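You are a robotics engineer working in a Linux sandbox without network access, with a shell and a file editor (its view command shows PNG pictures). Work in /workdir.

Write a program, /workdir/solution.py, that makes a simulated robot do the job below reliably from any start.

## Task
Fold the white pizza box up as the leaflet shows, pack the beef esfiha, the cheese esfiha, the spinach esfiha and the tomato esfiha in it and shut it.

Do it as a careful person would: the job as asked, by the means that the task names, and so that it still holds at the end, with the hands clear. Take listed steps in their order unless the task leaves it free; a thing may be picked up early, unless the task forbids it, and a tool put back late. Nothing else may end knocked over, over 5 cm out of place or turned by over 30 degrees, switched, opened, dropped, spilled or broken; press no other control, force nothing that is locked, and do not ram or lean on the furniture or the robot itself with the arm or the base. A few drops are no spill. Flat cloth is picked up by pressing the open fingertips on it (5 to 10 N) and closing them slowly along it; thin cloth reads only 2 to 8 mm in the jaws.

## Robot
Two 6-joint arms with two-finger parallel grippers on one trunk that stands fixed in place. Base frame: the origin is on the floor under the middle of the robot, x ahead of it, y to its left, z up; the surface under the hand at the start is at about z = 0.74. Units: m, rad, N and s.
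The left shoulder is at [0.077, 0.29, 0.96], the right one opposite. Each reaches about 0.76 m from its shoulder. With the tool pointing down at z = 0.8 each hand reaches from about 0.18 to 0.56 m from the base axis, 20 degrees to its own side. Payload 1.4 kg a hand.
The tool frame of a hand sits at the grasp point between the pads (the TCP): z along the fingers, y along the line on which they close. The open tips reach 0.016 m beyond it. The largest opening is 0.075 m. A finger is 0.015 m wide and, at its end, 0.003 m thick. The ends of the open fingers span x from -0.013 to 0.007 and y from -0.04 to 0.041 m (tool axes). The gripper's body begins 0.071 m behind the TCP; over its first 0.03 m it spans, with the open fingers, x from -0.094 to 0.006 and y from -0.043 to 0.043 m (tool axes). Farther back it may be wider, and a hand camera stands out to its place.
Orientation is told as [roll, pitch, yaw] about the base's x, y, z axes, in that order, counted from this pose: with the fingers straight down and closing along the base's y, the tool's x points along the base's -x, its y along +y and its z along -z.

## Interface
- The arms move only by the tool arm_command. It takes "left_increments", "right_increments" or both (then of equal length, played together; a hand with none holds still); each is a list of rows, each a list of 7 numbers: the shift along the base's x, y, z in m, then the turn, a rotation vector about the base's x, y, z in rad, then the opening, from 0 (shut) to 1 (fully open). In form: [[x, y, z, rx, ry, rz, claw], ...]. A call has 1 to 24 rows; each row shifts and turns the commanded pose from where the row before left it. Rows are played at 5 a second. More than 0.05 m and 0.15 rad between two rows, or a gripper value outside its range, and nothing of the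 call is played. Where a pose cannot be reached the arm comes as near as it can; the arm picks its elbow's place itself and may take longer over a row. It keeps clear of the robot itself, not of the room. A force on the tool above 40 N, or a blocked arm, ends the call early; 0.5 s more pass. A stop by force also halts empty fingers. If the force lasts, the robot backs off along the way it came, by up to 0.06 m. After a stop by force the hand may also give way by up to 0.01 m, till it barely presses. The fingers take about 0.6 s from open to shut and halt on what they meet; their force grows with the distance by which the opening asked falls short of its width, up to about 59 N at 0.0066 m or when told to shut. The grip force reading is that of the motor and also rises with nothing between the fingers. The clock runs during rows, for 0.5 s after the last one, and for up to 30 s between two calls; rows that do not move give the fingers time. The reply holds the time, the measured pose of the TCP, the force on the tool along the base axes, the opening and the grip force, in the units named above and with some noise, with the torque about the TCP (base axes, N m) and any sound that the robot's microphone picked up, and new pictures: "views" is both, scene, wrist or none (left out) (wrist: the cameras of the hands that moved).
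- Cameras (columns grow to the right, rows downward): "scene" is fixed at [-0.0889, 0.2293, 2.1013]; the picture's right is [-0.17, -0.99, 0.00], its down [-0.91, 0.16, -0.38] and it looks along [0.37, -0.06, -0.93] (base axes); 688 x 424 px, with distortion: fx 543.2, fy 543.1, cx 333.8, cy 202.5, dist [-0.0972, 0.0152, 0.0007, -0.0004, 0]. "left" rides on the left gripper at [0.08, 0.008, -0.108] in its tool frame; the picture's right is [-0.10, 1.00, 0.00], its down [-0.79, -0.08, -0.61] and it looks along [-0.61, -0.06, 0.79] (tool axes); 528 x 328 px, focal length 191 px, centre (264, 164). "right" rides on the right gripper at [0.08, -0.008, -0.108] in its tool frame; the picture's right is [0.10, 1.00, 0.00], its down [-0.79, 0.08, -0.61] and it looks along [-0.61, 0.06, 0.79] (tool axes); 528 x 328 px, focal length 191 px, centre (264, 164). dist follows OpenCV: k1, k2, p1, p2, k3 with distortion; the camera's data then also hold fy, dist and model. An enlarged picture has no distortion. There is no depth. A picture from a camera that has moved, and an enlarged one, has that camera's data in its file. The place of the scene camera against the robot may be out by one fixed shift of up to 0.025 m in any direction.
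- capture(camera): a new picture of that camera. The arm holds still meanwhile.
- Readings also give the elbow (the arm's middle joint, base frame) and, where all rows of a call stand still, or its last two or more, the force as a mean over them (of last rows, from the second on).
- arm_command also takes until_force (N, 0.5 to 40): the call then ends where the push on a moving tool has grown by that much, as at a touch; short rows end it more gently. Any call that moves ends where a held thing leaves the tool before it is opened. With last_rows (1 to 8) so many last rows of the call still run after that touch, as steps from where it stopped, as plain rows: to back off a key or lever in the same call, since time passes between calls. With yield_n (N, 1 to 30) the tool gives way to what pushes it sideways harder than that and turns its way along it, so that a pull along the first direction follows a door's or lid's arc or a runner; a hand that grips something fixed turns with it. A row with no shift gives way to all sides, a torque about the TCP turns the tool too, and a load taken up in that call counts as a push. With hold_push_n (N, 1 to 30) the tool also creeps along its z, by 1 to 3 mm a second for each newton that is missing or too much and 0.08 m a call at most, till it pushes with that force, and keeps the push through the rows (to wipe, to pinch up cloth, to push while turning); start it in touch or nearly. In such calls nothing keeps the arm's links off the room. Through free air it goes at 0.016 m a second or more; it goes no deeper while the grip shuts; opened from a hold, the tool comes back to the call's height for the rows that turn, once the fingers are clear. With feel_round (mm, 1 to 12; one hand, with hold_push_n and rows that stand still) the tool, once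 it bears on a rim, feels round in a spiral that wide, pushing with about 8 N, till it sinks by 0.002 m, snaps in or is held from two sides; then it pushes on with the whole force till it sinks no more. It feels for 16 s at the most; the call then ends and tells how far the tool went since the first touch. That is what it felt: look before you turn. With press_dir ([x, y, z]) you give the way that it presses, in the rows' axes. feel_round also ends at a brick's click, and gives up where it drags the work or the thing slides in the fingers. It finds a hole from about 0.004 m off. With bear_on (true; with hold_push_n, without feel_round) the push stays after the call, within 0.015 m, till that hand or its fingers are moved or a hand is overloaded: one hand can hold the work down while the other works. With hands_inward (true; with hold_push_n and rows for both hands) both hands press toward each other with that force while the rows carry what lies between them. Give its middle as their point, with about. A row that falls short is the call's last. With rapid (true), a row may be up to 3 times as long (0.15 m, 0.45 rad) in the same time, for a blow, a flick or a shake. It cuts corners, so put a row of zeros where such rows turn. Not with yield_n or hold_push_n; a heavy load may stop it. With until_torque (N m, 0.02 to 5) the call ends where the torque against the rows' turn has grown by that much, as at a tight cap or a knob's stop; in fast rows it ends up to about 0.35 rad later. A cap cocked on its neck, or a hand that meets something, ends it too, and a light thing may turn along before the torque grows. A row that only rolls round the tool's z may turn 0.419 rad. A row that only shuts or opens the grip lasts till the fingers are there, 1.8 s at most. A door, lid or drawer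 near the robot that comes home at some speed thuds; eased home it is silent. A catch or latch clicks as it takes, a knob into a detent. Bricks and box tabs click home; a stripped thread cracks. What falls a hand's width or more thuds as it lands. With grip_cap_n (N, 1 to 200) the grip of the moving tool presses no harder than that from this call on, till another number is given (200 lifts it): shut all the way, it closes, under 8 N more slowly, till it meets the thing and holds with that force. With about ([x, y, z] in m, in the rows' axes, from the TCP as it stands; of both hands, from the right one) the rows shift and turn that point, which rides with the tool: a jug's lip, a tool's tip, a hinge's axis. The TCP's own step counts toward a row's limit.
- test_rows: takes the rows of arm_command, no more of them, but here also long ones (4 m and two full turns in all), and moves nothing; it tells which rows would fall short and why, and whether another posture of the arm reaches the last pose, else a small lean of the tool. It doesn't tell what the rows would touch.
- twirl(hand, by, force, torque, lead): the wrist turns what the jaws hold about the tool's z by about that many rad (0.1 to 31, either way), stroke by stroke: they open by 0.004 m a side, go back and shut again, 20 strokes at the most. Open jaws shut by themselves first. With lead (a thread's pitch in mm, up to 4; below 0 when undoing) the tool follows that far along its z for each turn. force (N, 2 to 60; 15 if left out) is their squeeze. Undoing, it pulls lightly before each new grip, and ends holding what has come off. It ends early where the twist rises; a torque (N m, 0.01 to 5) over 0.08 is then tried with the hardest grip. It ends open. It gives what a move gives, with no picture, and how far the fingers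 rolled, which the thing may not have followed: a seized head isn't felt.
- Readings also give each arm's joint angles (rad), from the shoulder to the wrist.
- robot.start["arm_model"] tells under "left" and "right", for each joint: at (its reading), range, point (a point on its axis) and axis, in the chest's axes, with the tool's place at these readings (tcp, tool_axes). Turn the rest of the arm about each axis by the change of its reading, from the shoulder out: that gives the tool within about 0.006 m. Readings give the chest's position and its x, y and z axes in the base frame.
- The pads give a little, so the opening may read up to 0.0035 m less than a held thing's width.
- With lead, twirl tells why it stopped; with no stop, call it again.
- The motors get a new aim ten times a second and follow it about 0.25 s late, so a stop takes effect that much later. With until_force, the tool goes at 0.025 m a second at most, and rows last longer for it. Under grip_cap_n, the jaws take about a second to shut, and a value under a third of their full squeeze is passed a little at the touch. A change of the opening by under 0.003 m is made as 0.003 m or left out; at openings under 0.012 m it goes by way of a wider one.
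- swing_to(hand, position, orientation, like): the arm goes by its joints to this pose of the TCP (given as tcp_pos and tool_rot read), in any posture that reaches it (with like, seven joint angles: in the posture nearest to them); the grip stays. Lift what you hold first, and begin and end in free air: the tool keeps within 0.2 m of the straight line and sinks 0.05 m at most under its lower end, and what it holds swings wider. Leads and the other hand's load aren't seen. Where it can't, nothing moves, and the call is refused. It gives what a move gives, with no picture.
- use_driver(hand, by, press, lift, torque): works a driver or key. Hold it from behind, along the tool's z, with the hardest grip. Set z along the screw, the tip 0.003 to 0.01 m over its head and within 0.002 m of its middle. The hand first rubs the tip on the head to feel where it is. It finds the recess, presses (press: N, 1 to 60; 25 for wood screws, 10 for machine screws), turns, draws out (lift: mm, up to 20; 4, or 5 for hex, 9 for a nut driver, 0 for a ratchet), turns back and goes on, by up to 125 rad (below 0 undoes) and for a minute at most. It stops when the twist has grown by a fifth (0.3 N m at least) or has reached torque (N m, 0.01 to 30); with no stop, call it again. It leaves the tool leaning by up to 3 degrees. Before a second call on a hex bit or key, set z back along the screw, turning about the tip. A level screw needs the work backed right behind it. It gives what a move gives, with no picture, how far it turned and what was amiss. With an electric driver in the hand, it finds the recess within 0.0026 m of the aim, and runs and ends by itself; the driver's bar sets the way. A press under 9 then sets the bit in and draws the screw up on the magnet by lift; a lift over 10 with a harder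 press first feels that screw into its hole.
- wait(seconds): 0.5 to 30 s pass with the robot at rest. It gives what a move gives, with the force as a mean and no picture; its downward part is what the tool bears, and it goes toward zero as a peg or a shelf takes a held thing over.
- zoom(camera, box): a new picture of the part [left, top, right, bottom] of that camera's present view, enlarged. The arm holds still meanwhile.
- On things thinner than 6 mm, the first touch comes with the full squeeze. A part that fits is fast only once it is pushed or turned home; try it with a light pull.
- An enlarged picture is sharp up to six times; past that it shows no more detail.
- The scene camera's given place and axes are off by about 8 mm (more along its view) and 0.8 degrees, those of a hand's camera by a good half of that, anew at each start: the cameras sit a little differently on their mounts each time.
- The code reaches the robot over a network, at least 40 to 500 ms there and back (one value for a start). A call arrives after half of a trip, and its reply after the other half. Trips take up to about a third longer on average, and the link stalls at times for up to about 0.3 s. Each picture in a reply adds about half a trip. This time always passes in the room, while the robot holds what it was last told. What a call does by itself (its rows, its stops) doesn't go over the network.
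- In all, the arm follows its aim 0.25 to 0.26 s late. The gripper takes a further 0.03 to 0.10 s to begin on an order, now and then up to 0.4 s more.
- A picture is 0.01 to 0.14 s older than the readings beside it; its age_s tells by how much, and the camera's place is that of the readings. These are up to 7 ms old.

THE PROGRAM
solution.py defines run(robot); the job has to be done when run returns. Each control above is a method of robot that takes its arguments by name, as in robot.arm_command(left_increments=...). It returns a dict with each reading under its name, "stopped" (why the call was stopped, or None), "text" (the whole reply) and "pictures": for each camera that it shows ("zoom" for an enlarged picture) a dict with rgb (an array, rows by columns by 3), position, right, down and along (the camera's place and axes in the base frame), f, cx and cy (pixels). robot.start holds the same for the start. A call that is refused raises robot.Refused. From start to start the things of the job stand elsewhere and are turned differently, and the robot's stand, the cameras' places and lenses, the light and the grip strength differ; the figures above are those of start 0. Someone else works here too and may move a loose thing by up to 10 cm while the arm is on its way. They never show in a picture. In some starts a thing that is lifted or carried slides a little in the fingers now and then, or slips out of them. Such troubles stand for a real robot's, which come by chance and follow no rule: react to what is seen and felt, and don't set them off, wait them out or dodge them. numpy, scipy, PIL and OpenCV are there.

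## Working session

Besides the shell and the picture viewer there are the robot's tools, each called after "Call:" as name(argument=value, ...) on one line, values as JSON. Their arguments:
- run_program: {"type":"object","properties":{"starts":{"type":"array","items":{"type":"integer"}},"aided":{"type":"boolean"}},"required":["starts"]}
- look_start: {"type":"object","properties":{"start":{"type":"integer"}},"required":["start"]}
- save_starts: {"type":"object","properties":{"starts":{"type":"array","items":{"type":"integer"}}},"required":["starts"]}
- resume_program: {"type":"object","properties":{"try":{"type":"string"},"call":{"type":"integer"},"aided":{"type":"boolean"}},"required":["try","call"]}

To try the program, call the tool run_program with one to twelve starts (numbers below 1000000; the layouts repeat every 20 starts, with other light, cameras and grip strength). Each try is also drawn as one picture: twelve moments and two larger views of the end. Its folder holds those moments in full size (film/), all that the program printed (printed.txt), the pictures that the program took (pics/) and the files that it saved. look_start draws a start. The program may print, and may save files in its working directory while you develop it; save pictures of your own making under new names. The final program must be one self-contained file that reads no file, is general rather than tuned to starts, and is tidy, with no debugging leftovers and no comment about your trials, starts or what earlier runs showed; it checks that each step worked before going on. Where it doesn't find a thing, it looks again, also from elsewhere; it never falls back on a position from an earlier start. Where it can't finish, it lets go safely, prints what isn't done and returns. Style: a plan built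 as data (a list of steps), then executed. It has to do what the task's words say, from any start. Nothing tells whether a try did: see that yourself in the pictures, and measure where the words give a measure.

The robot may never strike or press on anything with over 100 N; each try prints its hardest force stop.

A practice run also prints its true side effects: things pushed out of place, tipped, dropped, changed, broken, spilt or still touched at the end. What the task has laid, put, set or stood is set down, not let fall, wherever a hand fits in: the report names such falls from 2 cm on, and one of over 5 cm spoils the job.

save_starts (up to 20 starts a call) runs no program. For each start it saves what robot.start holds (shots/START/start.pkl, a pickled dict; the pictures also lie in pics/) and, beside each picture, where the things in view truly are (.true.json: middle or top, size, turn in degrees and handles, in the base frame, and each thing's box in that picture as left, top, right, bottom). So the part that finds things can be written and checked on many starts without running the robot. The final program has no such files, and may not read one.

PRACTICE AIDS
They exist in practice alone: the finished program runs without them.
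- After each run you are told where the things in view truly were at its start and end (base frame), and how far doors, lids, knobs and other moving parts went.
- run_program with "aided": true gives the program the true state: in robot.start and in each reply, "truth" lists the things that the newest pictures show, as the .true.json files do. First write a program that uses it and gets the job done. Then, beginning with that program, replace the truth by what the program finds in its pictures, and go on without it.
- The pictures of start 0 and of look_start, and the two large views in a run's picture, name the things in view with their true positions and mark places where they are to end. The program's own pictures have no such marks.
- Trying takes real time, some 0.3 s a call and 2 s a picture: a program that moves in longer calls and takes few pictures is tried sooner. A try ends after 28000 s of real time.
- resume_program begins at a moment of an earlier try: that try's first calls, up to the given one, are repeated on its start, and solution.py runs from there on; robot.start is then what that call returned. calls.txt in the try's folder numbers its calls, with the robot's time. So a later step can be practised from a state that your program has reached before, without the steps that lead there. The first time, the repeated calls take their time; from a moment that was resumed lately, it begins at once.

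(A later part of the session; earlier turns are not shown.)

```bash
cd /workdir/dev && cat world.py space.py rig.py
```

```text
from vis import *

HANDS = ('left', 'right')
ARM = {'left': 0, 'right': 30}
SCENE, BOX, FOLD, STATES = 60, 66, 72, 72 + len(FOLDS)
PLAY = vec(.25, .12, .15, .3, .35, .3) * DEG
APEX = vec(.005, .001, .0155)
PLATFORM = vec(-.3, -.424, .798), vec(.139, .424, .85), .024


class World:
    """A Kalman filter over the arms' errors, the cameras' mounts, the box's pose and its folds."""

    def __init__(self, start):
        self.chain = {h: Chain(start, h) for h in HANDS}
        self.mount = {h: inv(read_pose(start, h)) @ View(start['pictures'][h]).given for h in HANDS}
        self.q = {h: self.chain[h].at.copy() for h in HANDS}
        self.seen_at = dict(self.q)
        self.opening = {h: .075 for h in HANDS}
        self.read = {h: read_pose(start, h) for h in HANDS}
        self.x = np.zeros(STATES)
        arm = np.r_[vec(1.3, 1.5, 1.5, 3, 1.5, 3) * DEG, vec(1, 1, 1, 1, 1, .7) * DEG, vec(0, .08, .15, 1, 2, 0) * DEG, PLAY, [.003] * 3, [.4 * DEG] * 3]
        self.P = np.diag(np.r_[arm, arm, [.015] * 3, [.8 * DEG] * 3, np.zeros(STATES - BOX)] ** 2)
        for h in HANDS:
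            self.x[ARM[h] + 12:ARM[h] + 18] = vec(0, .1, .1, .4, -.5, 0) * DEG
            s, along = slice(ARM[h] + 24, ARM[h] + 27), self.mount[h][:3, 2]
            self.P[s, s] += np.outer(along, along) * .006 ** 2
        along = start['pictures']['scene']['along']
        self.P[SCENE:SCENE + 3, SCENE:SCENE + 3] += np.outer(along, along) * .015 ** 2
        self.base = box_pose(.4, .15, 0)
        self.angles = dict.fromkeys(FOLDS, 0.)
        self.caution = 0

    def note(self, reply):
        for h in HANDS:
            self.q[h] = np.array(reply[h + '_joint angles'])[JOINTS]
            self.opening[h], self.read[h] = reply[h + '_opening'], read_pose(reply, h)

    def _terms(self, h, q):
        """How the joints' true angles depend on the state: offset, slope, sag under gravity, play."""
        ch = self.chain[h]
        F = ch.frames(q)
        P = [apply(f, p) for f, p in zip(F, ch.points)]
        masses = [(1.3, (P[1] + P[2]) / 2), (.9, (P[2] + P[3]) / 2), (.45, (P[3] + P[4]) / 2), (.4, P[5]), (.7, apply(F[5] @ ch.tool, [-.04, 0, -.1]))]
        load = [np.cross(sum(9.81 * m * (c - P[j]) for m, c in masses[max(j - 1, 0):]), F[j][..., :3, :3] @ ch.axes[j])[..., 2] for j in range(6)]
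        return np.stack([np.ones_like(q), q - vec(.5, .7, 1.3, .9, 1.57, 0), np.stack(load, -1), np.ones_like(q)], -2)

    def joint_error(self, h, q):
        return (self._terms(h, q) * self.x[ARM[h]:ARM[h] + 24].reshape(4, 6)).sum(-2)

    def true_of(self, h, T, q):
        """Where the tool truly is when it reads T at the joint angles q."""
        ch = self.chain[h]
        return ch.forward(q + self.joint_error(h, q)) @ inv(ch.forward(q)) @ T

    def tool(self, h):
        return self.true_of(h, self.read[h], self.q[h])

    def command_for(self, h, true):
        """The joint readings at which the joints truly stand at these angles."""
        return true - self.joint_error(h, true - self.joint_error(h, true))

    def camera_mount(self, h):
        return nudged(self.mount[h], self.x[ARM[h] + 24:ARM[h] + 30])

    def view(self, camera, pic):
        """A view, placed as well as is known, and the Jacobian of its pose."""
        v, A = View(pic), np.zeros((6, STATES))
        if camera == 'scene':
            v.T = nudged(v.given, self.x[SCENE:BOX])
            A[:, SCENE:BOX] = np.eye(6)
        else:
            q, i = self.q[camera], ARM[camera]
            keep = np.exp(-np.abs(q - self.seen_at[camera]) / .6 - .05)
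            self.seen_at[camera] = q
            s = slice(i + 18, i + 24)
            self.x[s] *= keep
            self.P[s] *= keep[:, None]
            self.P[:, s] *= keep
            self.P[s, s] += np.diag(PLAY ** 2 * (1 - keep ** 2))
            tool = self.true_of(camera, v.given @ inv(self.mount[camera]), q)
            v.T = tool @ self.camera_mount(camera)
            J = self.chain[camera].jacobian(q + self.joint_error(camera, q), v.T[:3, 3])
            A[:, i:i + 24] = np.tile(J, 4) * self._terms(camera, q).ravel()
            A[:, i + 24:i + 30] = np.kron(np.eye(2), tool[:3, :3])
        v.A, v.camera, v.prior = A, camera, v.T
        self._hide_arms(v)
        return v

    def _hide_arms(self, v):
        mask = np.zeros(v.hidden.shape, 'u1')
        for h in HANDS:
            tool, ch = self.tool(h), self.chain[h]
            parts = [apply(tool, s) for s in hand_shapes(self.opening[h])]
            if h == v.camera:
                parts = parts[:-2]
            else:
                P = [apply(f, p) for f, p in zip(ch.frames(self.q[h] + self.joint_error(h, self.q[h])), ch.points)]
                ball = grid(*[(-.036, .036)] * 3)
                parts += [np.r_[a + ball, b + ball] for a, b in zip(P, P[1:] + [apply(tool, [-.045, 0, -.15])])]
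            for part in parts + [grid((.1, .165), (y, y + .09), (.775, .875)) for y in np.arange(-.45, .44, .09) if h == v.camera]:
                px, depth = v.project(part)
                if (depth > .02).sum() > 2:
                    hull = cv2.convexHull(np.int32(np.clip(px[depth > .02], -5000, 5000)))
                    cv2.fillConvexPoly(mask, hull, 1)
                    cv2.polylines(mask, [hull], True, 1, int(np.clip(.007 * v.f / depth.max(), 3, 40)))
        v.hidden = mask > 0

    def doubt(self, shift=0., turn=0., **folds):
        """Allows for the box having moved (m, degrees); folds: name=(angle, spread), in degrees."""
        self.P[[BOX, BOX + 1, BOX + 5], [BOX, BOX + 1, BOX + 5]] += vec(shift, shift, turn * DEG) ** 2
        for name, (angle, spread) in folds.items():
            i = FOLD + FOLDS.index(name)
            self.angles[name], self.P[i], self.P[:, i] = self.angles[name] if angle is None else angle, 0, 0
            self.P[i, i] = (spread * DEG) ** 2

    def fit(self, views, tries=0, base=None, angles=None):
        w, U = np.linalg.eigh(self.P)
        L = U * np.sqrt(np.maximum(w, 0))
        A = np.vstack([v.A for v in views] + [np.eye(STATES)[BOX:]])
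        noise = np.eye(len(A), 6 * len(views)) * np.tile([.0003] * 3 + [.08 * DEG] * 3, len(views))
        fit = Fit(views, self.base if base is None else base, angles or self.angles, np.hstack([A @ L, noise]))
        fit.gain = L @ fit.basis[:, :STATES].T
        return fit.search(tries) if tries else fit.refine()

    def accept(self, fit):
        fit.set(fit.z)
        self.x[:BOX] += (fit.gain @ fit.z)[:BOX]
        self.P = self.P - fit.gain @ (np.eye(len(fit.z)) - fit.cov) @ fit.gain.T
        self.base, self.angles = fit.base, fit.angles

    def correct(self, d, H, K):
        self.x[:BOX] += d[:BOX]
        self.base, self.P = nudged(self.base, d[BOX:]), self.P - K @ H @ self.P

    def touched(self, h, point, too_high, spread):
        """Learns from a point of a hand, in the base frame, that was believed higher than it is."""
        q, H = self.q[h], np.zeros((1, STATES))
        H[0, ARM[h]:ARM[h] + 24] = np.tile(self.chain[h].jacobian(q + self.joint_error(h, q), point)[2], 4) * self._terms(h, q).ravel()
        K = self.P @ H.T / (H @ self.P @ H.T + spread ** 2)
        self.correct(-K[:, 0] * too_high, H, K)

    def see_tips(self, h, pic):
        """Places the hand's camera against the open fingertips, seen before a bright ground."""
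        v = View(pic, self.camera_mount(h))
        tips = (APEX + [0, self.opening[h] / 2, 0]) * vec((1, -1, 1), (1, 1, 1))
        seen = []
        for px in v.project(tips)[0]:
            x0, y0 = np.maximum(np.int32(px - 50), 0)
            patch = v.gray[y0:y0 + 100, x0:x0 + 100]
            dark, light = np.percentile(patch, [2, 70])
            _, label = cv2.connectedComponents(np.uint8(patch < dark + .3 * (light - dark)))
            finger = label == label[-1, patch[-1].argmin()]
            top = np.flatnonzero(finger.any(1))[0]
            if top < 2 or light < 1.4 * dark:
                return
            seen += [x0 + np.nonzero(finger[top:top + 4])[1].mean(), y0 + top - .8]

        def shown(d):
            v.T = nudged(self.camera_mount(h), d)
            return v.project(tips)[0].ravel()
        s, d, H = slice(ARM[h] + 24, ARM[h] + 30), np.zeros(STATES), np.zeros((4, STATES))
        for _ in range(3):
            H[:, s] = np.array([(shown(d[s] + e) - shown(d[s])) / 1e-4 for e in np.eye(6) * 1e-4]).T
            K = self.P @ H.T @ np.linalg.inv(H @ self.P @ H.T + np.eye(4) * .7 ** 2)
            d = K @ (seen - shown(d[s]) + H @ d)
        if np.abs(seen - shown(d[s])).max() < 3:
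            self.correct(d, H, K)
from world import *

TIP = vec(0, 0, .016)
WIDE = .075
NONE = vec(0, 0, 0)
STIFFNESS = vec(165, 305, 280, 15.5, 14, 10)
# Balls (link, x, y, z, radius in mm) that stand for an upright arm and its hand; those off the middle plane come in pairs.
BALLS = [(1, 0, 0, 0, 56), (1, 0, 0, 90, 42), (1, 0, 0, 180, 42), (2, -1, 0, 270, 71), (2, -51, 0, 351, 42), (2, -55, 0, 448, 35),
         (2, -59, 0, 509, 50), (3, -122, 0, 558, 34), (3, -125, 0, 592, 33), (3, -139, 15, 579, 19), (4, -64, 0, 573, 32), (4, -63, 0, 595, 33),
         (5, -42, 0, -95, 26), (5, -45, 32, -70, 20), (5, -90, 57, -59, 6), (5, 0, 57, -61, 8), (5, -95, 12, -82, 6), (5, 86, 0, -120, 24),
         (5, 41, 0, -114, 12), (6, -53, 23, -51, 7), (6, -20, 6, -30, 12), (6, -1, 3, 0, 10)]
BALLS = np.array([(j, x, s * y, z, r) for j, x, y, z, r in BALLS for s in ((1, -1) if y else (1,))]) / (1, 1000, 1000, 1000, 1000)
LINK, RADIUS = BALLS[:, 0].astype(int), BALLS[:, 4]


def other(h):
    return HANDS[h == 'left']


def hand_points(opening, step=.011):
    """Points on the skin of a hand, in tool coordinates."""
    pts = []
    for part in hand_shapes(opening):
        for a, b, c in part[ConvexHull(part).simplices]:
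            n = int(max(np.linalg.norm(e) for e in (a - b, b - c, c - a)) / step) + 1
            pts += [a + (b - a) * i / n + (c - a) * j / n for i in range(n + 1) for j in range(n + 1 - i)]
    pts = np.array(pts)
    return pts[np.unique(np.round(pts / step), axis=0, return_index=True)[1]]


def _card_points(step=.005):
    pts = {}
    for name, (_, _, _, outline) in PANELS.items():
        lo, hi = outline.min(0) + 1e-4, outline.max(0) - 1e-4
        flat = grid(*[np.linspace(a, b, int((b - a) / step) + 2) for a, b in zip(lo, hi)], [0])
        pts[name] = flat[inside(outline, flat)]
    return pts


CARD_POINTS = _card_points()


def card_cloud(base, angles, leave=()):
    poses = panel_poses(base, angles)
    return np.vstack([apply(poses[k], pts) for k, pts in CARD_POINTS.items() if k not in leave])


def pressing(world, h, q, force):
    """The joint angles to ask for so that the soft arm truly stands at q and there presses with its fingertips."""
    ch, told = world.chain[h], world.command_for(h, q)
    if force.any():
        told += (ch.jacobian(q, apply(ch.forward(q), TIP))[..., :3, :] * force[..., None]).sum(-2) / STIFFNESS
    return told


class Stance:
    """An arm at some true tool poses (or true joint angles): how much room it has there, in m."""

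    def __init__(self, world, h, T=None, opening=0., q=None, force=NONE):
        ch = world.chain[h]
        q, spare = ch.solve(T) if q is None else (q, np.inf)
        told = pressing(world, h, q, force)
        self.q, self.T, self.opening, self.caution = q, ch.forward(q), opening, world.caution
        limits = .1 * np.minimum(told - ch.range[:, 0], ch.range[:, 1] - told).min(-1)
        self.reach = np.minimum(np.minimum(spare, ch.solve(ch.forward(told))[1]), limits) - world.caution
        F = ch.frames(np.stack([q, told]))
        links = [f @ inv(upright) @ pose(p=ch.stack[1]) for f, upright in zip(F, ch.upright[:5])] + [F[5] @ ch.tool] * 2
        balls = BALLS[:, 1:4] + np.outer((LINK == 6) * np.sign(BALLS[:, 2]), (0, opening / 2, 0))
        self.balls = np.concatenate([apply(link, balls[LINK == j]) for j, link in enumerate(links)], -2)
        wrist, r = self.balls[..., LINK > 2, :], RADIUS[LINK > 2]
        platform = np.linalg.norm(wrist - np.clip(wrist, *PLATFORM[:2]), axis=-1) - PLATFORM[2]
        shoulder = np.linalg.norm(wrist[..., None, :] - self.balls[..., None, :2, :], axis=-1) - RADIUS[:2]
        pedestal = np.linalg.norm(wrist - np.clip(wrist, ch.points[0] * (1, 1, 0) + UP * .87, ch.points[0] * (1, 1, 0) + UP), axis=-1) - .048
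        self.body = (np.minimum(np.minimum(platform, pedestal), shoulder.min(-1)) - r).min((0, -1)) - .005 - world.caution
        self.own = np.minimum(self.reach, self.body)

    def part(self, which):
        some = copy(self)
        some.T, some.balls = self.T[which], self.balls[:, which]
        return some

    def gap_to_arm(self, arm):
        """The least gap to the other arm, over all of that arm's poses."""
        gaps = []
        for mine, theirs in zip(self.balls, arm.balls):
            b = theirs.reshape(-1, 3)
            d = np.sqrt(np.maximum(dot(mine, mine)[..., None] + dot(b, b) - 2 * mine @ b.T, 0))
            gaps.append(((d - np.resize(RADIUS, len(b))).min(-1) - RADIUS).min(-1))
        return np.minimum(*gaps) - .005 - self.caution

    def gap_to_things(self, cloud, tips=.025, most=.03):
        """The least gap to a cloud of points and, but for the fingertips, to the table."""
        skin = hand_skin(round(self.opening, 3))
        pts = apply(self.T, skin)
        gap = (pts[..., skin[:, 2] < TIP[2] - tips, 2] - TABLE - CARD).min(-1, initial=most)
        arm, r = self.balls[0][..., (LINK > 1) & (LINK < 5), :], RADIUS[(LINK > 1) & (LINK < 5)]
        gap = np.minimum(gap, (arm[..., 2] - r - TABLE).min(-1))
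        if cloud.n:
            gap = np.minimum(gap, cloud.query(pts, distance_upper_bound=most)[0].min(-1) - .003)
            gap = np.minimum(gap, (cloud.query(arm, distance_upper_bound=.1)[0] - r).min(-1))
        return np.minimum(gap, most)


hand_skin = lru_cache(None)(hand_points)


def squeeze(gap, wanted):
    """A cost that rises as a gap falls under what is wanted, steeply once it is gone."""
    return np.maximum(1 - gap / wanted, 0) ** 2 + np.maximum(-gap, 0) * 1000
from find import *

FLEX = vec(.06, .06, .06, .5, .5, .5) * DEG
PARK = {'left': pose(down(20), [.27, .45, .98]), 'right': pose(down(-20), [.27, -.42, .96])}


class Trouble(Exception):
    pass


class OutOfReach(Trouble):
    pass


class Rig:
    """Moves the hands to true poses and keeps the world model up to date."""

    def __init__(self, robot):
        self.robot, self.last = robot, robot.start
        self.world = World(robot.start)
        self.aim = {h: read_pose(robot.start, h) for h in HANDS}
        self.goal = {h: self.aim[h].copy() for h in HANDS}
        self.grip = dict.fromkeys(HANDS, WIDE)
        self.push = dict.fromkeys(HANDS, vec(0, 0, 0))
        self.near, self.far, self.tray, self.food = 0, 1, None, {}
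        self.holding, self.carrying, self.clicks = {}, (), 0

    def call(self, name, **kw):
        try:
            reply = getattr(self.robot, name)(**kw)
        except self.robot.Refused as refusal:
            raise Trouble(str(refusal)) from refusal
        if 'left_tcp_pos' in reply:
            self.last = reply
            self.world.note(reply)
        self.clicks += str(reply.get('heard')).count('click')
        return reply

    def command(self, h, T, force):
        ch = self.world.chain[h]
        return ch.forward(np.clip(pressing(self.world, h, ch.solve(T)[0], force), *(ch.range + (.015, -.015)).T))

    def play(self, paths, step=.03, turn=.12, carrying=False, **kw):
        """paths: hand -> list of (true pose, opening or None, force), played together."""
        rows, leg_of, start = {h: [] for h in paths}, [], dict(self.aim)
        for k, points in enumerate(zip(*paths.values())):
            legs = {}
            for h, (T, grip, force) in zip(paths, points):
                aim, grip = self.command(h, T, vec(*force)), self.grip[h] if grip is None else grip
                legs[h] = aim[:3, 3] - self.aim[h][:3, 3], rotvec(aim[:3, :3] @ self.aim[h][:3, :3].T), self.grip[h], grip
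                self.aim[h], self.goal[h], self.grip[h], self.push[h] = aim, T, grip, vec(*force)
            n = int(max(max(np.linalg.norm(s) / step, np.linalg.norm(r) / turn) for s, r, _, _ in legs.values())) + 1
            leg_of += [k] * n
            for h, (s, r, g0, g1) in legs.items():
                rows[h] += [[*(s / n).tolist(), *(r / n).tolist(), float(np.clip((g0 + (g1 - g0) * (i + 1) / n) / WIDE, 0, 1))] for i in range(n)]
        for i in range(0, len(leg_of), 24):
            reply = self.call('arm_command', **{h + '_increments': r[i:i + 24] for h, r in rows.items()}, **kw)
            short = {h: (i + int(k), float(m)) for h, k, m in re.findall(r'(left|right) hand out of reach.*?row (\d+).*?short by ([\d.]+) m', reply['text'])}
            if why := reply['stopped']:
                at = re.search(r'row (\d+)', why)
                at = min(i + (int(at[1]) - 1 if at else 23), len(leg_of) - 1)
                for h in rows:
                    self.aim[h], self.goal[h], self.push[h], self.grip[h] = self.world.read[h], self.world.tool(h), NONE, rows[h][at][6] * WIDE
                if carrying or 'left the tool' not in why:
                    raise Trouble(why)
                return self.play({h: path[leg_of[at]:] for h, path in paths.items()}, step, turn, **kw)
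            if any(m + np.linalg.norm(np.sum(rows[h][k:i + 24] + [[0] * 7], 0)[:3]) > .009 for h, (k, m) in short.items()):
                for h in rows:
                    played = np.array(rows[h][:min(short.values())[0]])
                    played[-1, :6] *= max(1 - short.get(h, (0, 0))[1] / (np.linalg.norm(played[-1, :3]) + 1e-6), 0)
                    self.aim[h], self.goal[h], self.grip[h] = reduce(nudged, played, start[h]), self.world.tool(h), played[-1, 6] * WIDE
                raise OutOfReach('a pose is out of reach')

    def go(self, h, T, grip=None, force=NONE, **kw):
        self.play({h: [(T, grip, force)]}, **kw)

    def tool(self, h):
        """The true pose of a tool, with the bending of the links under its load."""
        ch, T = self.world.chain[h], self.world.tool(h)
        J = ch.jacobian(ch.solve(T)[0], apply(T, TIP))
        bend = -J @ (FLEX * (self.push[h] @ J[:3]))
        return placed(rot(bend[3:]) @ T[:3, :3], TIP, apply(T, TIP) + bend[:3])

    def heading(self, h, at):
        to = at - self.world.chain[h].points[0]
        return np.degrees(np.arctan2(to[1], to[0]))

    def stance(self, h, T=None, grip=None, force=NONE):
        return Stance(self.world, h, self.goal[h] if T is None else T, self.grip[h] if grip is None else grip, force=force)

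    def others(self, leave=()):
        """Points on the leaflets' stands, the tray's rim and the esfihas."""
        pts = [grid([self.far + .02], np.arange(-.3, .7, .012), np.arange(TABLE + .008, 1.02, .012))]
        pts += [apply(self.tray, TRAY_RIM)] if self.tray is not None else []
        return np.vstack(pts + [at + FOOD_POINTS for name, at in self.food.items() if name not in leave])

    def cloud(self, *states, leave=()):
        """What stands up from the table: the card as it is and in these other states, and the other things."""
        W = self.world
        pts = np.vstack([card_cloud(W.base, {**W.angles, **state}, leave) for state in ({},) + states] + [self.others(leave)])
        return cKDTree(pts[pts[:, 2] > TABLE + 2 * CARD])

    def route(self, h, start, T, grip, arm):
        """Poses that lead from start to T (up, over by the joints, down) past the other arm, or None."""
        ch, cloud = self.world.chain[h], self.cloud()
        ends = []
        for end in (start, T):
            home = unit((ch.points[0] - end[:3, 3]) * (1, 1, 0))
            steps = [(0, 0)] + [(up, back) for up in (.03, .065, .11, .17, .25) for back in (0, .3, .7)]
            shifts = np.array([up * (UP + back * home) for up, back in steps])
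            S = Stance(self.world, h, moved(end, np.linspace(0, shifts, 9)), grip)
            room, things = np.minimum(S.own, S.gap_to_arm(arm)), S.gap_to_things(cloud, tips=-1)
            if end is T and room[0, 0] < -.006:
                return None
            free = room.min(0) > min(room[0, 0], .003) - .003
            free[0] = things[0, 0] > .02
            cost = np.linalg.norm(shifts, axis=1) + vec(*steps)[:, 1] * .1 + np.clip(min(things[0, 0], .01) - things.min(0), 0, 1) * 30
            ends.append([(S.q[-1, i], cost[i], room[-1, i]) for i in np.flatnonzero(free)])
        park = ch.solve(PARK[h])[0]
        ways = [(ca + cb + .3 * len(via), [qa] + via + [qb], min(ra, rb)) for qa, ca, ra in ends[0] for qb, cb, rb in ends[1] for via in ([], [park])]
        best = np.inf, None
        for cost, stops, room in sorted(ways, key=lambda way: way[0])[:120]:
            if cost > best[0]:
                break
            q = np.vstack([np.linspace(p, r, int((np.abs(r - p) / (.07, .07, .1, .13, .13, .14)).max()) + 2)[1:] for p, r in zip(stops, stops[1:])])
            S = Stance(self.world, h, None, grip, np.r_[stops[:1], q])
            gap = min(S.body.min(), S.gap_to_arm(arm).min())
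            if gap > min(room, .005) - .003:
                things = S.gap_to_things(cloud, tips=-1).min()
                cost += squeeze(max(gap, 0), .035) * .4 + squeeze(things, .02)
                if things > .003 and cost < best[0]:
                    best = cost, list(S.T) + [T]
        return best[1]

    def travel(self, **targets):
        """Takes hands to (pose, opening), one after the other, parking one or both in between where they would meet."""
        parks = [[]] + [[(h, (PARK[h], None)) for h in hands] for hands in (HANDS[:1], HANDS[1:], HANDS, HANDS[::-1])]
        for moves in [park + list(targets.items())[::order] for park in parks for order in (1, -1)[:len(targets)]]:
            at, grips, paths = dict(self.goal), dict(self.grip), []
            for h, (T, grip) in moves:
                grip = grips[h] if grip is None else grip
                path = self.route(h, at[h], T, max(grips[h], grip), self.stance(other(h), at[other(h)], grips[other(h)]))
                if path is None or self.push[h].any():
                    break
                paths.append({h: [(p, grip if i else None, NONE) for i, p in enumerate(path)]})
                at[h], grips[h] = T, grip
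            else:
                for path in paths:
                    self.play(path, step=.049, turn=.149)
                return
        raise Trouble('no clear way for the hands')

    def back_off(self):
        """Sets down what is carried, lets go, and draws the hands back."""
        for h in sorted(HANDS, key=lambda h: h in self.holding):
            pressed_down = self.holding.pop(h, [NONE])[0][2] < 0
            if self.carrying and .04 < self.last[h + '_opening'] < .062:
                place = min(self.carrying, key=lambda T: np.linalg.norm((T - self.goal[h])[:2, 3]))
                with suppress(Trouble):
                    self.play({h: [(moved(place, UP * z), None, NONE) for z in (max((self.goal[h] - place)[2, 3], 0), .004, 0)]})
            T, grip = self.tool(h), min(max(self.grip[h], self.last[h + '_opening'] + .012, .025), WIDE)
            ways = moved(T, vec(UP * .015 - T[:3, 2] * .035, UP * .04, (.02, 0, .035))[int(pressed_down):])
            with suppress(Trouble):
                self.play({h: [(T, None, NONE)] * 2 + [(T, grip, NONE)] * 4})
            with suppress(Trouble):
                self.go(h, ways[np.minimum(self.stance(h, ways).own, .01).argmax()], grip_cap_n=200)
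        self.carrying = ()

    def picture(self, h):
        """A view from a hand at rest. An idle hand's aim is drawn toward its reading, so that the two don't drift apart."""
        self.call('wait', seconds=.5)
        for hand in HANDS:
            read, aim = self.world.read[hand], self.aim[hand]
            off = np.r_[(read - aim)[:3, 3], rotvec(read[:3, :3] @ aim[:3, :3].T)]
            if not self.push[hand].any():
                self.aim[hand] = nudged(aim, off * np.clip(np.linalg.norm(off * (1, 1, 1, .2, .2, .2)) / .008, .2, 1))
        return self.world.view(h, self.call('capture', camera=h)['pictures'][h])

    def in_world(self, T):
        """Poses given in the box's axes (z from the table) as poses in the base frame."""
        return moved(self.world.base, -UP * CARD / 2) @ T
```

```bash
cd /workdir/dev && cat kin.py model.py vis.py
```

```text
import re
from collections import namedtuple
from contextlib import suppress
from copy import copy
from functools import lru_cache, reduce

import cv2
import numpy as np
from scipy.ndimage import binary_fill_holes, maximum_filter1d
from scipy.spatial import ConvexHull, cKDTree
from scipy.spatial.transform import Rotation

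DEG = np.pi / 180
UP = np.array([0., 0., 1.])
DOWN = np.diag([-1., 1., -1.])
JOINTS = [0, 1, 3, 4, 5, 6]


def vec(*a):
    return np.array(a, float)


def unit(v):
    return np.asarray(v, float) / np.linalg.norm(v)


def dot(a, b):
    return (a * b).sum(-1)


def grid(*axes):
    """All combinations of the values, one a row."""
    return np.stack(np.meshgrid(*axes, indexing='ij'), -1).reshape(-1, len(axes)).astype(float)


def rot(turn):
    turn = np.array(turn, float)
    return Rotation.from_rotvec(turn.reshape(-1, 3)).as_matrix().reshape(turn.shape[:-1] + (3, 3))


def spin(axis, degrees):
    return rot(np.multiply.outer(np.radians(degrees), axis))


def rotvec(R):
    return Rotation.from_matrix(R).as_rotvec()


def pose(R=np.eye(3), p=(0, 0, 0)):
    T = np.zeros(np.broadcast_shapes(R.shape[:-2], np.shape(p)[:-1]) + (4, 4))
    T[..., :3, :3], T[..., :3, 3], T[..., 3, 3] = R, p, 1
    return T


def inv(T):
    return np.linalg.inv(T)


def apply(T, pts):
    pts = np.asarray(pts, float)
    return pts @ np.swapaxes(T[..., :3, :3], -1, -2) + (T[..., :3, 3] if pts.ndim == 1 else T[..., None, :3, 3])


def turn_about(point, axis, angle):
    R = rot(np.multiply.outer(angle, axis))
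    return pose(R, point - R @ point)


def moved(T, by):
    return pose(T[..., :3, :3], T[..., :3, 3] + by)


def placed(R, point, at):
    """The tool pose that puts a point of the hand at a place."""
    return pose(R, at - (R @ np.asarray(point)[..., None])[..., 0])


def down(yaw=0., tilt=0., toward=0.):
    """Fingers down, turned by yaw, then leant so that they point toward a compass direction (degrees)."""
    return spin(UP, toward) @ spin((0, -1, 0), tilt) @ spin(UP, np.subtract(yaw, toward)) @ DOWN


def read_pose(reply, hand):
    return pose(Rotation.from_euler('xyz', reply[hand + '_tool_rot']).as_matrix() @ DOWN, reply[hand + '_tcp_pos'])


class Chain:
    """Kinematics of one arm, from the robot's own model: a turret, three parallel joints, a side joint and a roll."""

    def __init__(self, start, hand):
        model = start['arm_model'][hand]
        self.at, self.range = np.array(model['at'])[JOINTS], np.array(model['range'])[JOINTS]
        self.range[2, 0] = .3
        self.points = np.array(model['point'])[JOINTS] + start['chest position']
        self.axes = np.array([unit(model['axis'][j]) for j in JOINTS])
        u, _, vt = np.linalg.svd(np.array(model['tool_axes']).T)
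        self.tool = pose(u @ vt, np.array(model['tcp']) + start['chest position'])
        self.upright = self.frames(vec(0, 0, 0, 0, np.pi / 2, 0))
        self.stack = np.array([apply(f, p) for f, p in zip(self.upright, self.points)])
        self.stack[4, 0], self.stack[5] = self.stack[5, 0], (self.upright[5] @ self.tool)[:3, 3]

    def frames(self, q):
        T, out = np.eye(4), []
        for j in range(6):
            T = T @ turn_about(self.points[j], self.axes[j], q[..., j] - self.at[j])
            out.append(T)
        return out

    def forward(self, q):
        return self.frames(q)[5] @ self.tool

    def jacobian(self, q, point):
        """How a point that rides on the hand shifts, and how the hand turns, with each joint."""
        F = self.frames(q)
        axes = np.stack([f[..., :3, :3] @ a for f, a in zip(F, self.axes)], -1)
        points = np.stack([apply(f, p) for f, p in zip(F, self.points)], -1)
        return np.concatenate([np.cross(axes, point[..., None] - points, axis=-2), axes], -2)

    def solve(self, T):
        """The joint angles for tool poses, and the reach that is to spare."""
        out, upper, fore, wrist, hand = np.diff(self.stack, axis=0)
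        x, y, z, p = np.moveaxis(T[..., :3, :], -1, 0)
        to = p - hand[2] * z - hand[0] * x - self.stack[0]
        heading = np.arctan2(to[..., 1], to[..., 0])
        ahead = np.stack([np.cos(heading), np.sin(heading), 0 * heading], -1)
        side, pitch = np.cross(UP, ahead), np.arctan2(dot(z, ahead), z[..., 2])
        a, b = dot(to, ahead) - out[0] - wrist[2] * np.sin(pitch), to[..., 2] - out[2] - wrist[2] * np.cos(pitch)
        l1, l2 = upper[2], np.linalg.norm(fore)
        bend = np.arccos(np.clip((a * a + b * b - l1 * l1 - l2 * l2) / (2 * l1 * l2), -1, 1))
        lean = np.arctan2(a, b) - np.arctan2(l2 * np.sin(bend), l1 + l2 * np.cos(bend))
        elbow = bend + np.arctan2(-fore[0], fore[2])
        pin = ahead * np.cos(pitch)[..., None] - UP * np.sin(pitch)[..., None]
        sense = np.sign(self.axes[0][2])
        q = [sense * heading, lean, elbow, (pitch - lean - elbow + np.pi) % (2 * np.pi) - np.pi,
             np.arccos(np.clip(sense * dot(z, side), -1, 1)), sense * np.arctan2(-dot(pin, y), dot(pin, x))]
        return np.stack(q, -1), l1 + l2 - np.hypot(a, b)
from kin import *

TABLE = 0.74
CARD = 0.003
RING = vec(0, .2361, 0)


def _panels():
    """The die-cut in mm: name -> (parent, hinge point, hinge axis, outline). u across, v toward the lid."""
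    def both(half):
        return half + [(-u, v) for u, v in half[::-1]]
    P = {
        'base': (None, (0, 0), (1, 0), both([(91.5, -96.6), (91.5, 96.6)])),
        'front': ('base', (0, -96.6), (-1, 0), both([(91.6, -144.5), (91.6, -96.6)])),
        'top': ('front', (0, -144.5), (-1, 0), both([(88.5, -151.4), (88.5, -144.5)])),
        'inner': ('top', (0, -151.4), (-1, 0), both([(33, -197), (35, -200), (65.5, -200), (67.5, -197), (85.8, -197), (88.5, -151.4)])),
        'back': ('base', (0, 96.6), (1, 0), both([(90.4, 96.6), (90.4, 144.7)])),
        'lid': ('back', (0, 144.7), (1, 0), both([(87, 144.7), (87, 327.5)])),
        'flap': ('lid', (0, 327.5), (1, 0), both([(82, 327.5), (70.6, 366.7)])),
    }
    for s, tag in ((-1, 'N'), (1, 'F')):
        def side(pts):
            return [(s * u, v) for u, v in pts][::s]
        P['side' + tag] = ('base', (s * 91.5, 0), (0, -s), side([(91.5, -93.3), (139.2, -93.3), (139.2, 93.3), (91.5, 93.3)]))
        P['fear' + tag] = ('side' + tag, (s * 116, -93.2), (-1, 0), side([(94.3, -152.8), (127, -152.8), (137.3, -133), (137.3, -93.2), (94.3, -93.2)]))
        P['bear' + tag] = ('side' + tag, (s * 116, 93.2), (1, 0), side([(94.3, 93.2), (137.3, 93.2), (137.3, 128.4), (127.2, 148.4), (94.3, 148.4)]))
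        P['wing' + tag] = ('lid', (s * 87, 236), (0, -s), side([(87, 150.8), (94.5, 152.2), (103, 157.8), (110.7, 166.9), (119, 179.3), (126.6, 194), (126.6, 304.5), (87, 320)]))
    return {k: (p, vec(*h, 0) / 1000, vec(*a, 0), np.array(o, float) / 1000) for k, (p, h, a, o) in P.items()}


PANELS = _panels()
FOLDS = [k for k in PANELS if k != 'base']


def panel_poses(base, angles):
    """Pose of each panel's middle plane (flat coordinates -> world); angles in degrees."""
    out = {'base': base}
    for name in FOLDS:
        parent, point, axis, _ = PANELS[name]
        out[name] = out[parent] @ turn_about(point, axis, np.radians(angles.get(name, 0)))
    return out


def box_pose(x, y, yaw):
    return pose(spin(UP, np.degrees(yaw)), np.stack([x, y, 0 * x + TABLE + CARD / 2], -1))


def hand_shapes(opening):
    """Convex parts of a hand, in tool coordinates."""
    cuts = [grid((-.006, .007), (0, .002), (.016,)), grid((-.036, .007), (0, .008), (-.014,)),
            np.r_[grid((-.075, .008), (0,), (-.05,)), grid((-.075, -.004), (.035,), (-.055,))], grid((-.094, .008), (0, .035), (-.068,))]
    fingers = [(np.r_[a, b] + [0, opening / 2, 0]) * [1, s, 1] for a, b in zip(cuts, cuts[1:]) for s in (-1, 1)]
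    return fingers + [grid((-.094, .008), (-.052, .052), (-.062, -.085)), grid((-.09, -.012), (-.033, .033), (-.085, -.18)),
                      grid((-.02, .08), (-.012, .012), (-.125, -.135)), grid((.065, .11), (-.022, .022), (-.095, -.14))]
from model import *


class View:
    """A picture with its camera; T is the present belief of the camera's pose."""

    def __init__(self, pic, T=None, hidden=None):
        u, _, vt = np.linalg.svd(np.c_[pic['right'], pic['down'], pic['along']])
        self.given = pose(u @ vt, pic['position'])
        self.T = self.given.copy() if T is None else T
        self.f, self.c = float(pic['f']), vec(pic['cx'] - .5, pic['cy'] - .5)
        self.rgb = np.ascontiguousarray(pic['rgb'])
        self.size = vec(*self.rgb.shape[1::-1])
        if pic.get('dist') is not None:
            K = np.array([[self.f, 0, self.c[0]], [0, pic.get('fy', self.f), self.c[1]], [0, 0, 1]])
            flat = np.array([[self.f, 0, self.c[0]], [0, self.f, self.c[1]], [0, 0, 1]])
            self.rgb = cv2.undistort(self.rgb, K, np.asarray(pic['dist'], float), None, flat)
        self.gray = cv2.GaussianBlur(self.rgb.astype('f4').mean(2), (0, 0), .7) + 25
        self.hidden = np.zeros(self.gray.shape, bool) if hidden is None else hidden
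        self._near = None

    def project(self, pts):
        q = apply(inv(self.T), pts)
        return q[..., :2] / np.maximum(q[..., 2:], 1e-3) * self.f + self.c, q[..., 2]

    def rays(self, px):
        d = (np.asarray(px, float) - self.c) / self.f
        return np.concatenate([d, np.ones(d.shape[:-1] + (1,))], -1) @ self.T[:3, :3].T

    def on_level(self, px, z):
        d = self.rays(px)
        return self.T[:3, 3] + d * ((z - self.T[2, 3]) / d[..., 2:])

    def sees(self, px, depth, rim=3):
        ok = (depth > .02) & (px >= rim).all(-1) & (px < self.size - 1 - rim).all(-1)
        i = np.clip(px, 0, self.size - 1).astype(int)
        return ok & ~self.hidden[i[..., 1], i[..., 0]]

    def from_above(self, xs, ys, z):
        """The picture laid out on a level, a row for each x and a column for each y, and where it shows anything."""
        px, depth = self.project(grid(xs, ys, [z]).reshape(len(xs), -1, 3))
        return cv2.remap(self.rgb.astype('f4'), px.astype('f4'), None, cv2.INTER_LINEAR), self.sees(px, depth)

    def nearness(self):
        """Distance to the nearest edge, for 16 directions of the way from bright to dark."""
        if self._near is None:
            g = np.log(cv2.GaussianBlur(self.gray, (0, 0), .8))
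            gx, gy = cv2.Sobel(g, cv2.CV_32F, 1, 0) / 8, cv2.Sobel(g, cv2.CV_32F, 0, 1) / 8
            edge = (cv2.Canny(np.int16(gx * 4000), np.int16(gy * 4000), 50, 110, L2gradient=True) > 0) & ~self.hidden
            way = np.arctan2(-gy, -gx)
            self._near = np.array([cv2.distanceTransform(np.uint8(~(edge & (np.cos(way - a) > .92))), cv2.DIST_L2, 3)
                                   for a in np.arange(16) * np.pi / 8])
        return self._near


def _rim_points(step=.006):
    """Points along the panels' edges, the slots and the lid's printed ring: panel, place, outward direction, and the panel beyond a crease."""
    rows = []
    loops = [(k, p[3], 1) for k, p in PANELS.items()]
    loops += [('base', vec((a, -92), (b, -92), (b, -87.7), (a, -87.7)) / 1000, -1) for a, b in ((32, 68.2), (-68.2, -32))]
    loops += [('lid', (spin(UP, np.arange(0, 360, 7.2)) @ vec(r, 0, 0))[:, :2] + RING[:2], sign) for r, sign in ((.073, 1), (.077, -1))]
    for name, o, sign in loops:
        nxt = np.roll(o, -1, 0)
        sign *= np.sign((o[:, 0] * nxt[:, 1] - o[:, 1] * nxt[:, 0]).sum())
        kin = [k for k, p in PANELS.items() if p[0] == name or k == PANELS[name][0]]
        for a, b in zip(o, nxt):
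            length = np.linalg.norm(b - a)
            n = max(1, int(round(length / step)))
            out = sign * vec((b - a)[1], -(b - a)[0]) / length
            for t in (np.arange(n) + .5) / n if length > .004 else []:
                p = a + t * (b - a)
                beyond = [k for k in kin if inside(PANELS[k][3], p[None] + out * .0008)[0]] + [name]
                rows.append((name, [*p, 0], [*out, 0], beyond[0]))
    return map(np.array, zip(*rows))


def inside(outline, pts):
    a, b = outline, np.roll(outline, -1, 0)
    x, y = pts[:, :1], pts[:, 1:2]
    cross = (a[:, 1] > y) != (b[:, 1] > y)
    at = a[:, 0] + (y - a[:, 1]) * (b[:, 0] - a[:, 0]) / (b[:, 1] - a[:, 1] + 1e-12)
    return (cross & (x < at)).sum(1) % 2 == 1


RIM_PANEL, RIM_POINT, RIM_OUT, RIM_BEYOND = _rim_points()
RIM_CUT = RIM_PANEL == RIM_BEYOND
RIM_PRINT = np.linalg.norm(RIM_POINT - RING, axis=1) < .08


def lineage(name):
    return [] if name == 'base' else [name] + lineage(PANELS[name][0])


RIM_MOVED_BY = np.array([[k in lineage(n) for k in FOLDS] for n in RIM_PANEL])


def card_along(poses, eye, pts):
    """For the ray from the eye through each point: where (1 = at the point) it meets each panel, or inf."""
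    out = np.full((len(pts), len(poses)), np.inf)
    for j, (name, T) in enumerate(poses.items()):
        e, q = apply(inv(T), eye), apply(inv(T), pts)
        t = e[2] / (e[2] - q[:, 2] + 1e-12)
        hit = (t > 0) & inside(PANELS[name][3], e[:2] + t[:, None] * (q[:, :2] - e[:2]))
        out[hit, j] = t[hit]
    return out


def rim_points(base, angles, eye):
    """The card's cut edges, outer creases and print that can be seen from a place: which, where, their direction, and whether nothing lies behind."""
    poses = panel_poses(base, angles)
    P, out, up, next_up = np.zeros((4,) + RIM_POINT.shape)
    own = np.zeros((len(P), len(poses)), bool)
    for j, (name, T) in enumerate(poses.items()):
        m = RIM_PANEL == name
        P[m], out[m], up[m], next_up[RIM_BEYOND == name] = apply(T, RIM_POINT[m]), RIM_OUT[m] @ T[:3, :3].T, T[:3, 2], T[:3, 2]
        own[:, j] = m | (RIM_BEYOND == name)
    ray = P - eye
    i = np.flatnonzero(RIM_CUT & (~RIM_PRINT | (dot(ray, up) > .03)) | (dot(up, next_up) < .8) & (dot(ray, up) > np.maximum(dot(ray, next_up), 0)))
    ray, out, up, own = ray[i], out[i], up[i], own[i]
    dist = np.linalg.norm(ray, axis=1)
    along = np.cross(up, out) * np.sign(dot(ray, up))[:, None]
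    across = np.cross(along, ray)
    across /= np.linalg.norm(across, axis=1)[:, None]
    P = P[i] - up * (CARD / 2 * np.sign(dot(ray, up)))[:, None] + out * .001 * ~RIM_CUT[i, None]
    keep = ~((card_along(poses, eye, P - across * .0005) < 1 - .002 / dist[:, None]) & ~own).any(1)
    gap = (np.where(own, np.inf, card_along(poses, eye, P + across * np.maximum(dist / 64, .004)[:, None])).min(1) - 1) * dist
    keep &= gap > .006
    return [a[keep] for a in (i, P, along, np.isinf(gap) & RIM_CUT[i] | RIM_PRINT[i])]


def rim_in_view(view, base, angles):
    """The card's edges as this view should show them, with how they move with the camera, the box and its folds."""
    poses, eye = panel_poses(base, angles), view.T[:3, 3]
    rim = rim_points(base, angles, eye)
    px, depth = view.project(rim[1])
    i, P, along, free, px, depth = (a[view.sees(px, depth)] for a in rim + [px, depth])
    R = view.T[:3, :3]
    lens = (R.T[None, :2] - ((px - view.c) / view.f)[:, :, None] * R[:, 2]) * (view.f / depth)[:, None, None]
    along = np.einsum('nij,nj->ni', lens, along)
    normal = along[:, ::-1] * [1, -1] / np.linalg.norm(along, axis=1)[:, None]
    I = np.eye(3)
    moves = [np.broadcast_to(-a, P.shape) for a in I] + [np.cross(P - eye, a) for a in I]
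    moves += [np.broadcast_to(a, P.shape) for a in I] + [np.cross(a, P - base[:3, 3]) for a in I]
    for j, name in enumerate(FOLDS):
        T, (_, point, axis, _) = poses[name], PANELS[name]
        moves.append(np.cross(T[:3, :3] @ axis, P - apply(T, point)) * RIM_MOVED_BY[i, j:j + 1])
    crowd = cKDTree(px).query_ball_point(px, .003 * view.f / depth, return_length=True)
    return dict(px=px, normal=normal, free=free, panel=RIM_PANEL[i], weight=np.where(RIM_CUT[i], 1, .5) / crowd, J=lens @ np.stack(moves, -1))


def edge_offsets(view, rim, reach):
    """How far along its normal each rim point finds an edge, and how clear that edge is."""
    s = np.arange(-np.ceil(reach) - 2, np.ceil(reach) + 2.1, .5)
    n = rim['normal']
    at = rim['px'][:, None, None] + s[:, None, None] * n[:, None, None] + vec(-1.5, 0, 1.5)[:, None] * (n[:, ::-1] * [1, -1])[:, None, None]
    at = at.reshape(len(n), -1, 2).astype('f4')
    line = cv2.remap(view.gray, at, None, cv2.INTER_LINEAR, borderMode=cv2.BORDER_REPLICATE).reshape(len(n), -1, 3).mean(2)
    blind = cv2.remap(np.uint8(view.hidden), at, None, cv2.INTER_NEAREST).reshape(len(n), -1, 3).any(2)
    drop, s = (line[:, :-4] - line[:, 4:]) / line.mean(1, keepdims=True), s[2:-2]
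    drop = np.where(rim['free'][:, None], np.maximum(drop, -.4 * drop), np.abs(drop)) * ~blind[:, 2:-2]
    peak = np.zeros_like(drop, bool)
    peak[:, 1:-1] = (drop[:, 1:-1] >= drop[:, :-2]) & (drop[:, 1:-1] > drop[:, 2:])
    best = np.clip((np.sqrt(drop) * peak * np.exp(-(s / reach) ** 2)).argmax(1), 1, len(s) - 2)
    a, b, c = (drop[np.arange(len(n)), best + k] for k in (-1, 0, 1))
    clear = np.clip((b - .02) / .08, 0, 1) * peak[np.arange(len(n)), best]
    return s[best] + .25 * np.clip((a - c) / (a - 2 * b + c - 1e-9), -1, 1), clear


def best_places(view, places, pts, alongs, free, blur, count):
    """The poses, out of many, at which an outline lies best on the view's edges; no two of them alike."""
    pick = np.linspace(0, len(pts) - 1, 90).astype(int)
    gains = []
    for part in np.array_split(places, len(places) // 4000 + 1):
        px, depth = view.project(apply(part, pts[pick]))
        along = view.project(apply(part, pts[pick] + alongs[pick] * .002))[0] - px
        way = np.round(np.arctan2(-along[..., 0], along[..., 1]) * 8 / np.pi).astype(int) % 16
        x, y = np.moveaxis(np.clip(px, 0, view.size - 1).astype(int), -1, 0)
        near = np.minimum(view.nearness()[way, y, x], np.where(free[pick], np.inf, view.nearness()[way - 8, y, x]))
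        gains.append(((.7 - np.minimum(near * depth / view.f / blur, 1)) * view.sees(px, depth)).sum(1))
    gain, best = np.concatenate(gains), []
    for _ in range(count):
        best.append(places[gain.argmax()])
        gain[np.abs((places - best[-1])[:, :2, [0, 3]] / (10, 1)).max((1, 2)) < 1.5 * blur] = -np.inf
    return best


def nudged(T, d):
    return pose(rot(d[3:6]) @ T[:3, :3], T[:3, 3] + d[:3])


class Fit:
    """Fits the cameras' poses, the box's pose and its folds to the edges in some views.
    spread: a square root of the prior covariance; 6 rows a view, 6 for the box, one a fold."""

    def __init__(self, views, base, angles, spread):
        self.views = views
        self.base0, self.angles0 = base, vec(*[angles.get(k, 0) for k in FOLDS])
        u, s, vt = np.linalg.svd(spread, full_matrices=False)
        self.S, self.basis = (u * s)[:, s > 1e-5], vt[s > 1e-5]
        self.set(np.zeros(self.S.shape[1]))

    def set(self, z):
        self.z, d, n = z, self.S @ z, 6 * len(self.views)
        for i, v in enumerate(self.views):
            v.T = nudged(v.prior, d[6 * i:])
        self.base = nudged(self.base0, d[n:])
        self.angles = dict(zip(FOLDS, self.angles0 + np.degrees(d[n + 6:])))

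    def rims(self):
        out, n = [], 6 * len(self.views)
        for i, v in enumerate(self.views):
            rim = rim_in_view(v, self.base, self.angles)
            rim['J'] = rim['J'] @ np.r_[self.S[6 * i:6 * i + 6], self.S[n:]]
            if len(rim['px']):
                out.append((v, rim))
        return out

    def refine(self, reaches=(8, 6, 4, 3, 2.5, 2, 2)):
        for reach in reaches:
            rows, self.found = [], []
            for v, rim in self.rims():
                off, clear = edge_offsets(v, rim, reach)
                rows.append((np.einsum('ni,nij->nj', rim['normal'], rim['J']), off, clear, rim['weight']))
                self.found.append((v, rim, off, clear))
            if not rows:
                self.score = self.share = 0
                self.cov = np.eye(len(self.z))
                return self
            J, off, clear, weight = (np.concatenate(x) for x in zip(*rows))
            step = np.zeros(len(self.z))
            for scale in (1, .6, .35, .3):
                w = weight * clear / (1 + ((off - J @ step) / (scale * reach)) ** 2) ** 2 / max(1, reach / 2) ** 2
                H = J.T @ (J * w[:, None]) + np.eye(len(step))
                step = np.linalg.solve(H, J.T @ (w * off) - self.z)
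            self.set(self.z + step)
        hit = clear * np.exp(-(off - J @ step) ** 2 / 1.5)
        self.share, self.cov = hit @ weight / weight.sum(), np.linalg.inv(H)
        self.score = (hit - .35) @ weight - .5 * self.z @ self.z
        return self

    def with_folds(self, guess):
        """The same fit, taken on from other angles of some folds."""
        fit = copy(self)
        fit.angles0 = self.angles0 + vec(*[guess.get(k, a) - a for k, a in self.angles.items()])
        fit.set(self.z)
        return fit.refine((6, 4, 3, 2.5, 2, 2))

    def among(self, guesses):
        """The fit for the best of some guesses, the first one being favoured, with its lead over those that are unlike it."""
        fits = [self.with_folds(guess) for guess in guesses]
        best = max(fits, key=lambda fit: fit.score + 2 * (fit is fits[0]))
        unlike = [fit.score for fit in fits if any(abs(fit.angles[k] - best.angles[k]) > 30 for k in guesses[0])]
        best.lead = best.score - max(unlike, default=-np.inf)
        return best

    def search(self, tries=4, seed=0):
        """Random search over the whole spread, then refinement of the best guesses."""
        rng, best = np.random.default_rng(seed), None
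        for attempt in range(tries + 1):
            self.set(np.zeros(len(self.z)))
            if attempt:
                zs = rng.normal(size=(1500, len(self.z)))
                for blur in (14, 10, 7, 5, 4, 3):
                    cost = (zs ** 2).sum(1) / 400
                    rims = self.rims()
                    for v, rim in rims:
                        pick = rng.permutation(len(rim['px']))[:120]
                        at = rim['px'][pick] + np.einsum('nij,sj->sni', rim['J'][pick], zs - self.z, optimize=True)
                        way = np.round(np.arctan2(*rim['normal'][pick].T[::-1]) * 8 / np.pi).astype(int) % 16
                        x, y = np.clip(at, 0, v.size - 1).astype(int).transpose(2, 0, 1)
                        d = v.nearness()[way, y, x]
                        d = np.where(rim['free'][pick], d, np.minimum(d, v.nearness()[(way + 8) % 16, y, x]))
                        miss = np.where(v.sees(at, np.ones(x.shape), 0), np.minimum(d / blur, 1), .75)
                        cost += miss.mean(1) * len(rim['px']) / sum(len(r['px']) for _, r in rims)
                    top = zs[np.argsort(cost)[:40]]
                    self.set(top[:5].mean(0))
                    zs = top[rng.integers(0, 40, 1500) * rng.integers(0, 40, 1500) // 40]
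                    zs = zs + rng.normal(size=(1500, 40)) @ (top - top.mean(0)) * .09 + .03 * rng.normal(size=zs.shape)
                self.set(top[0])
            self.refine()
            if best is None or self.score > best[0]:
                best = self.score, self.z
        self.set(best[1])
        return self.refine((2,))
```

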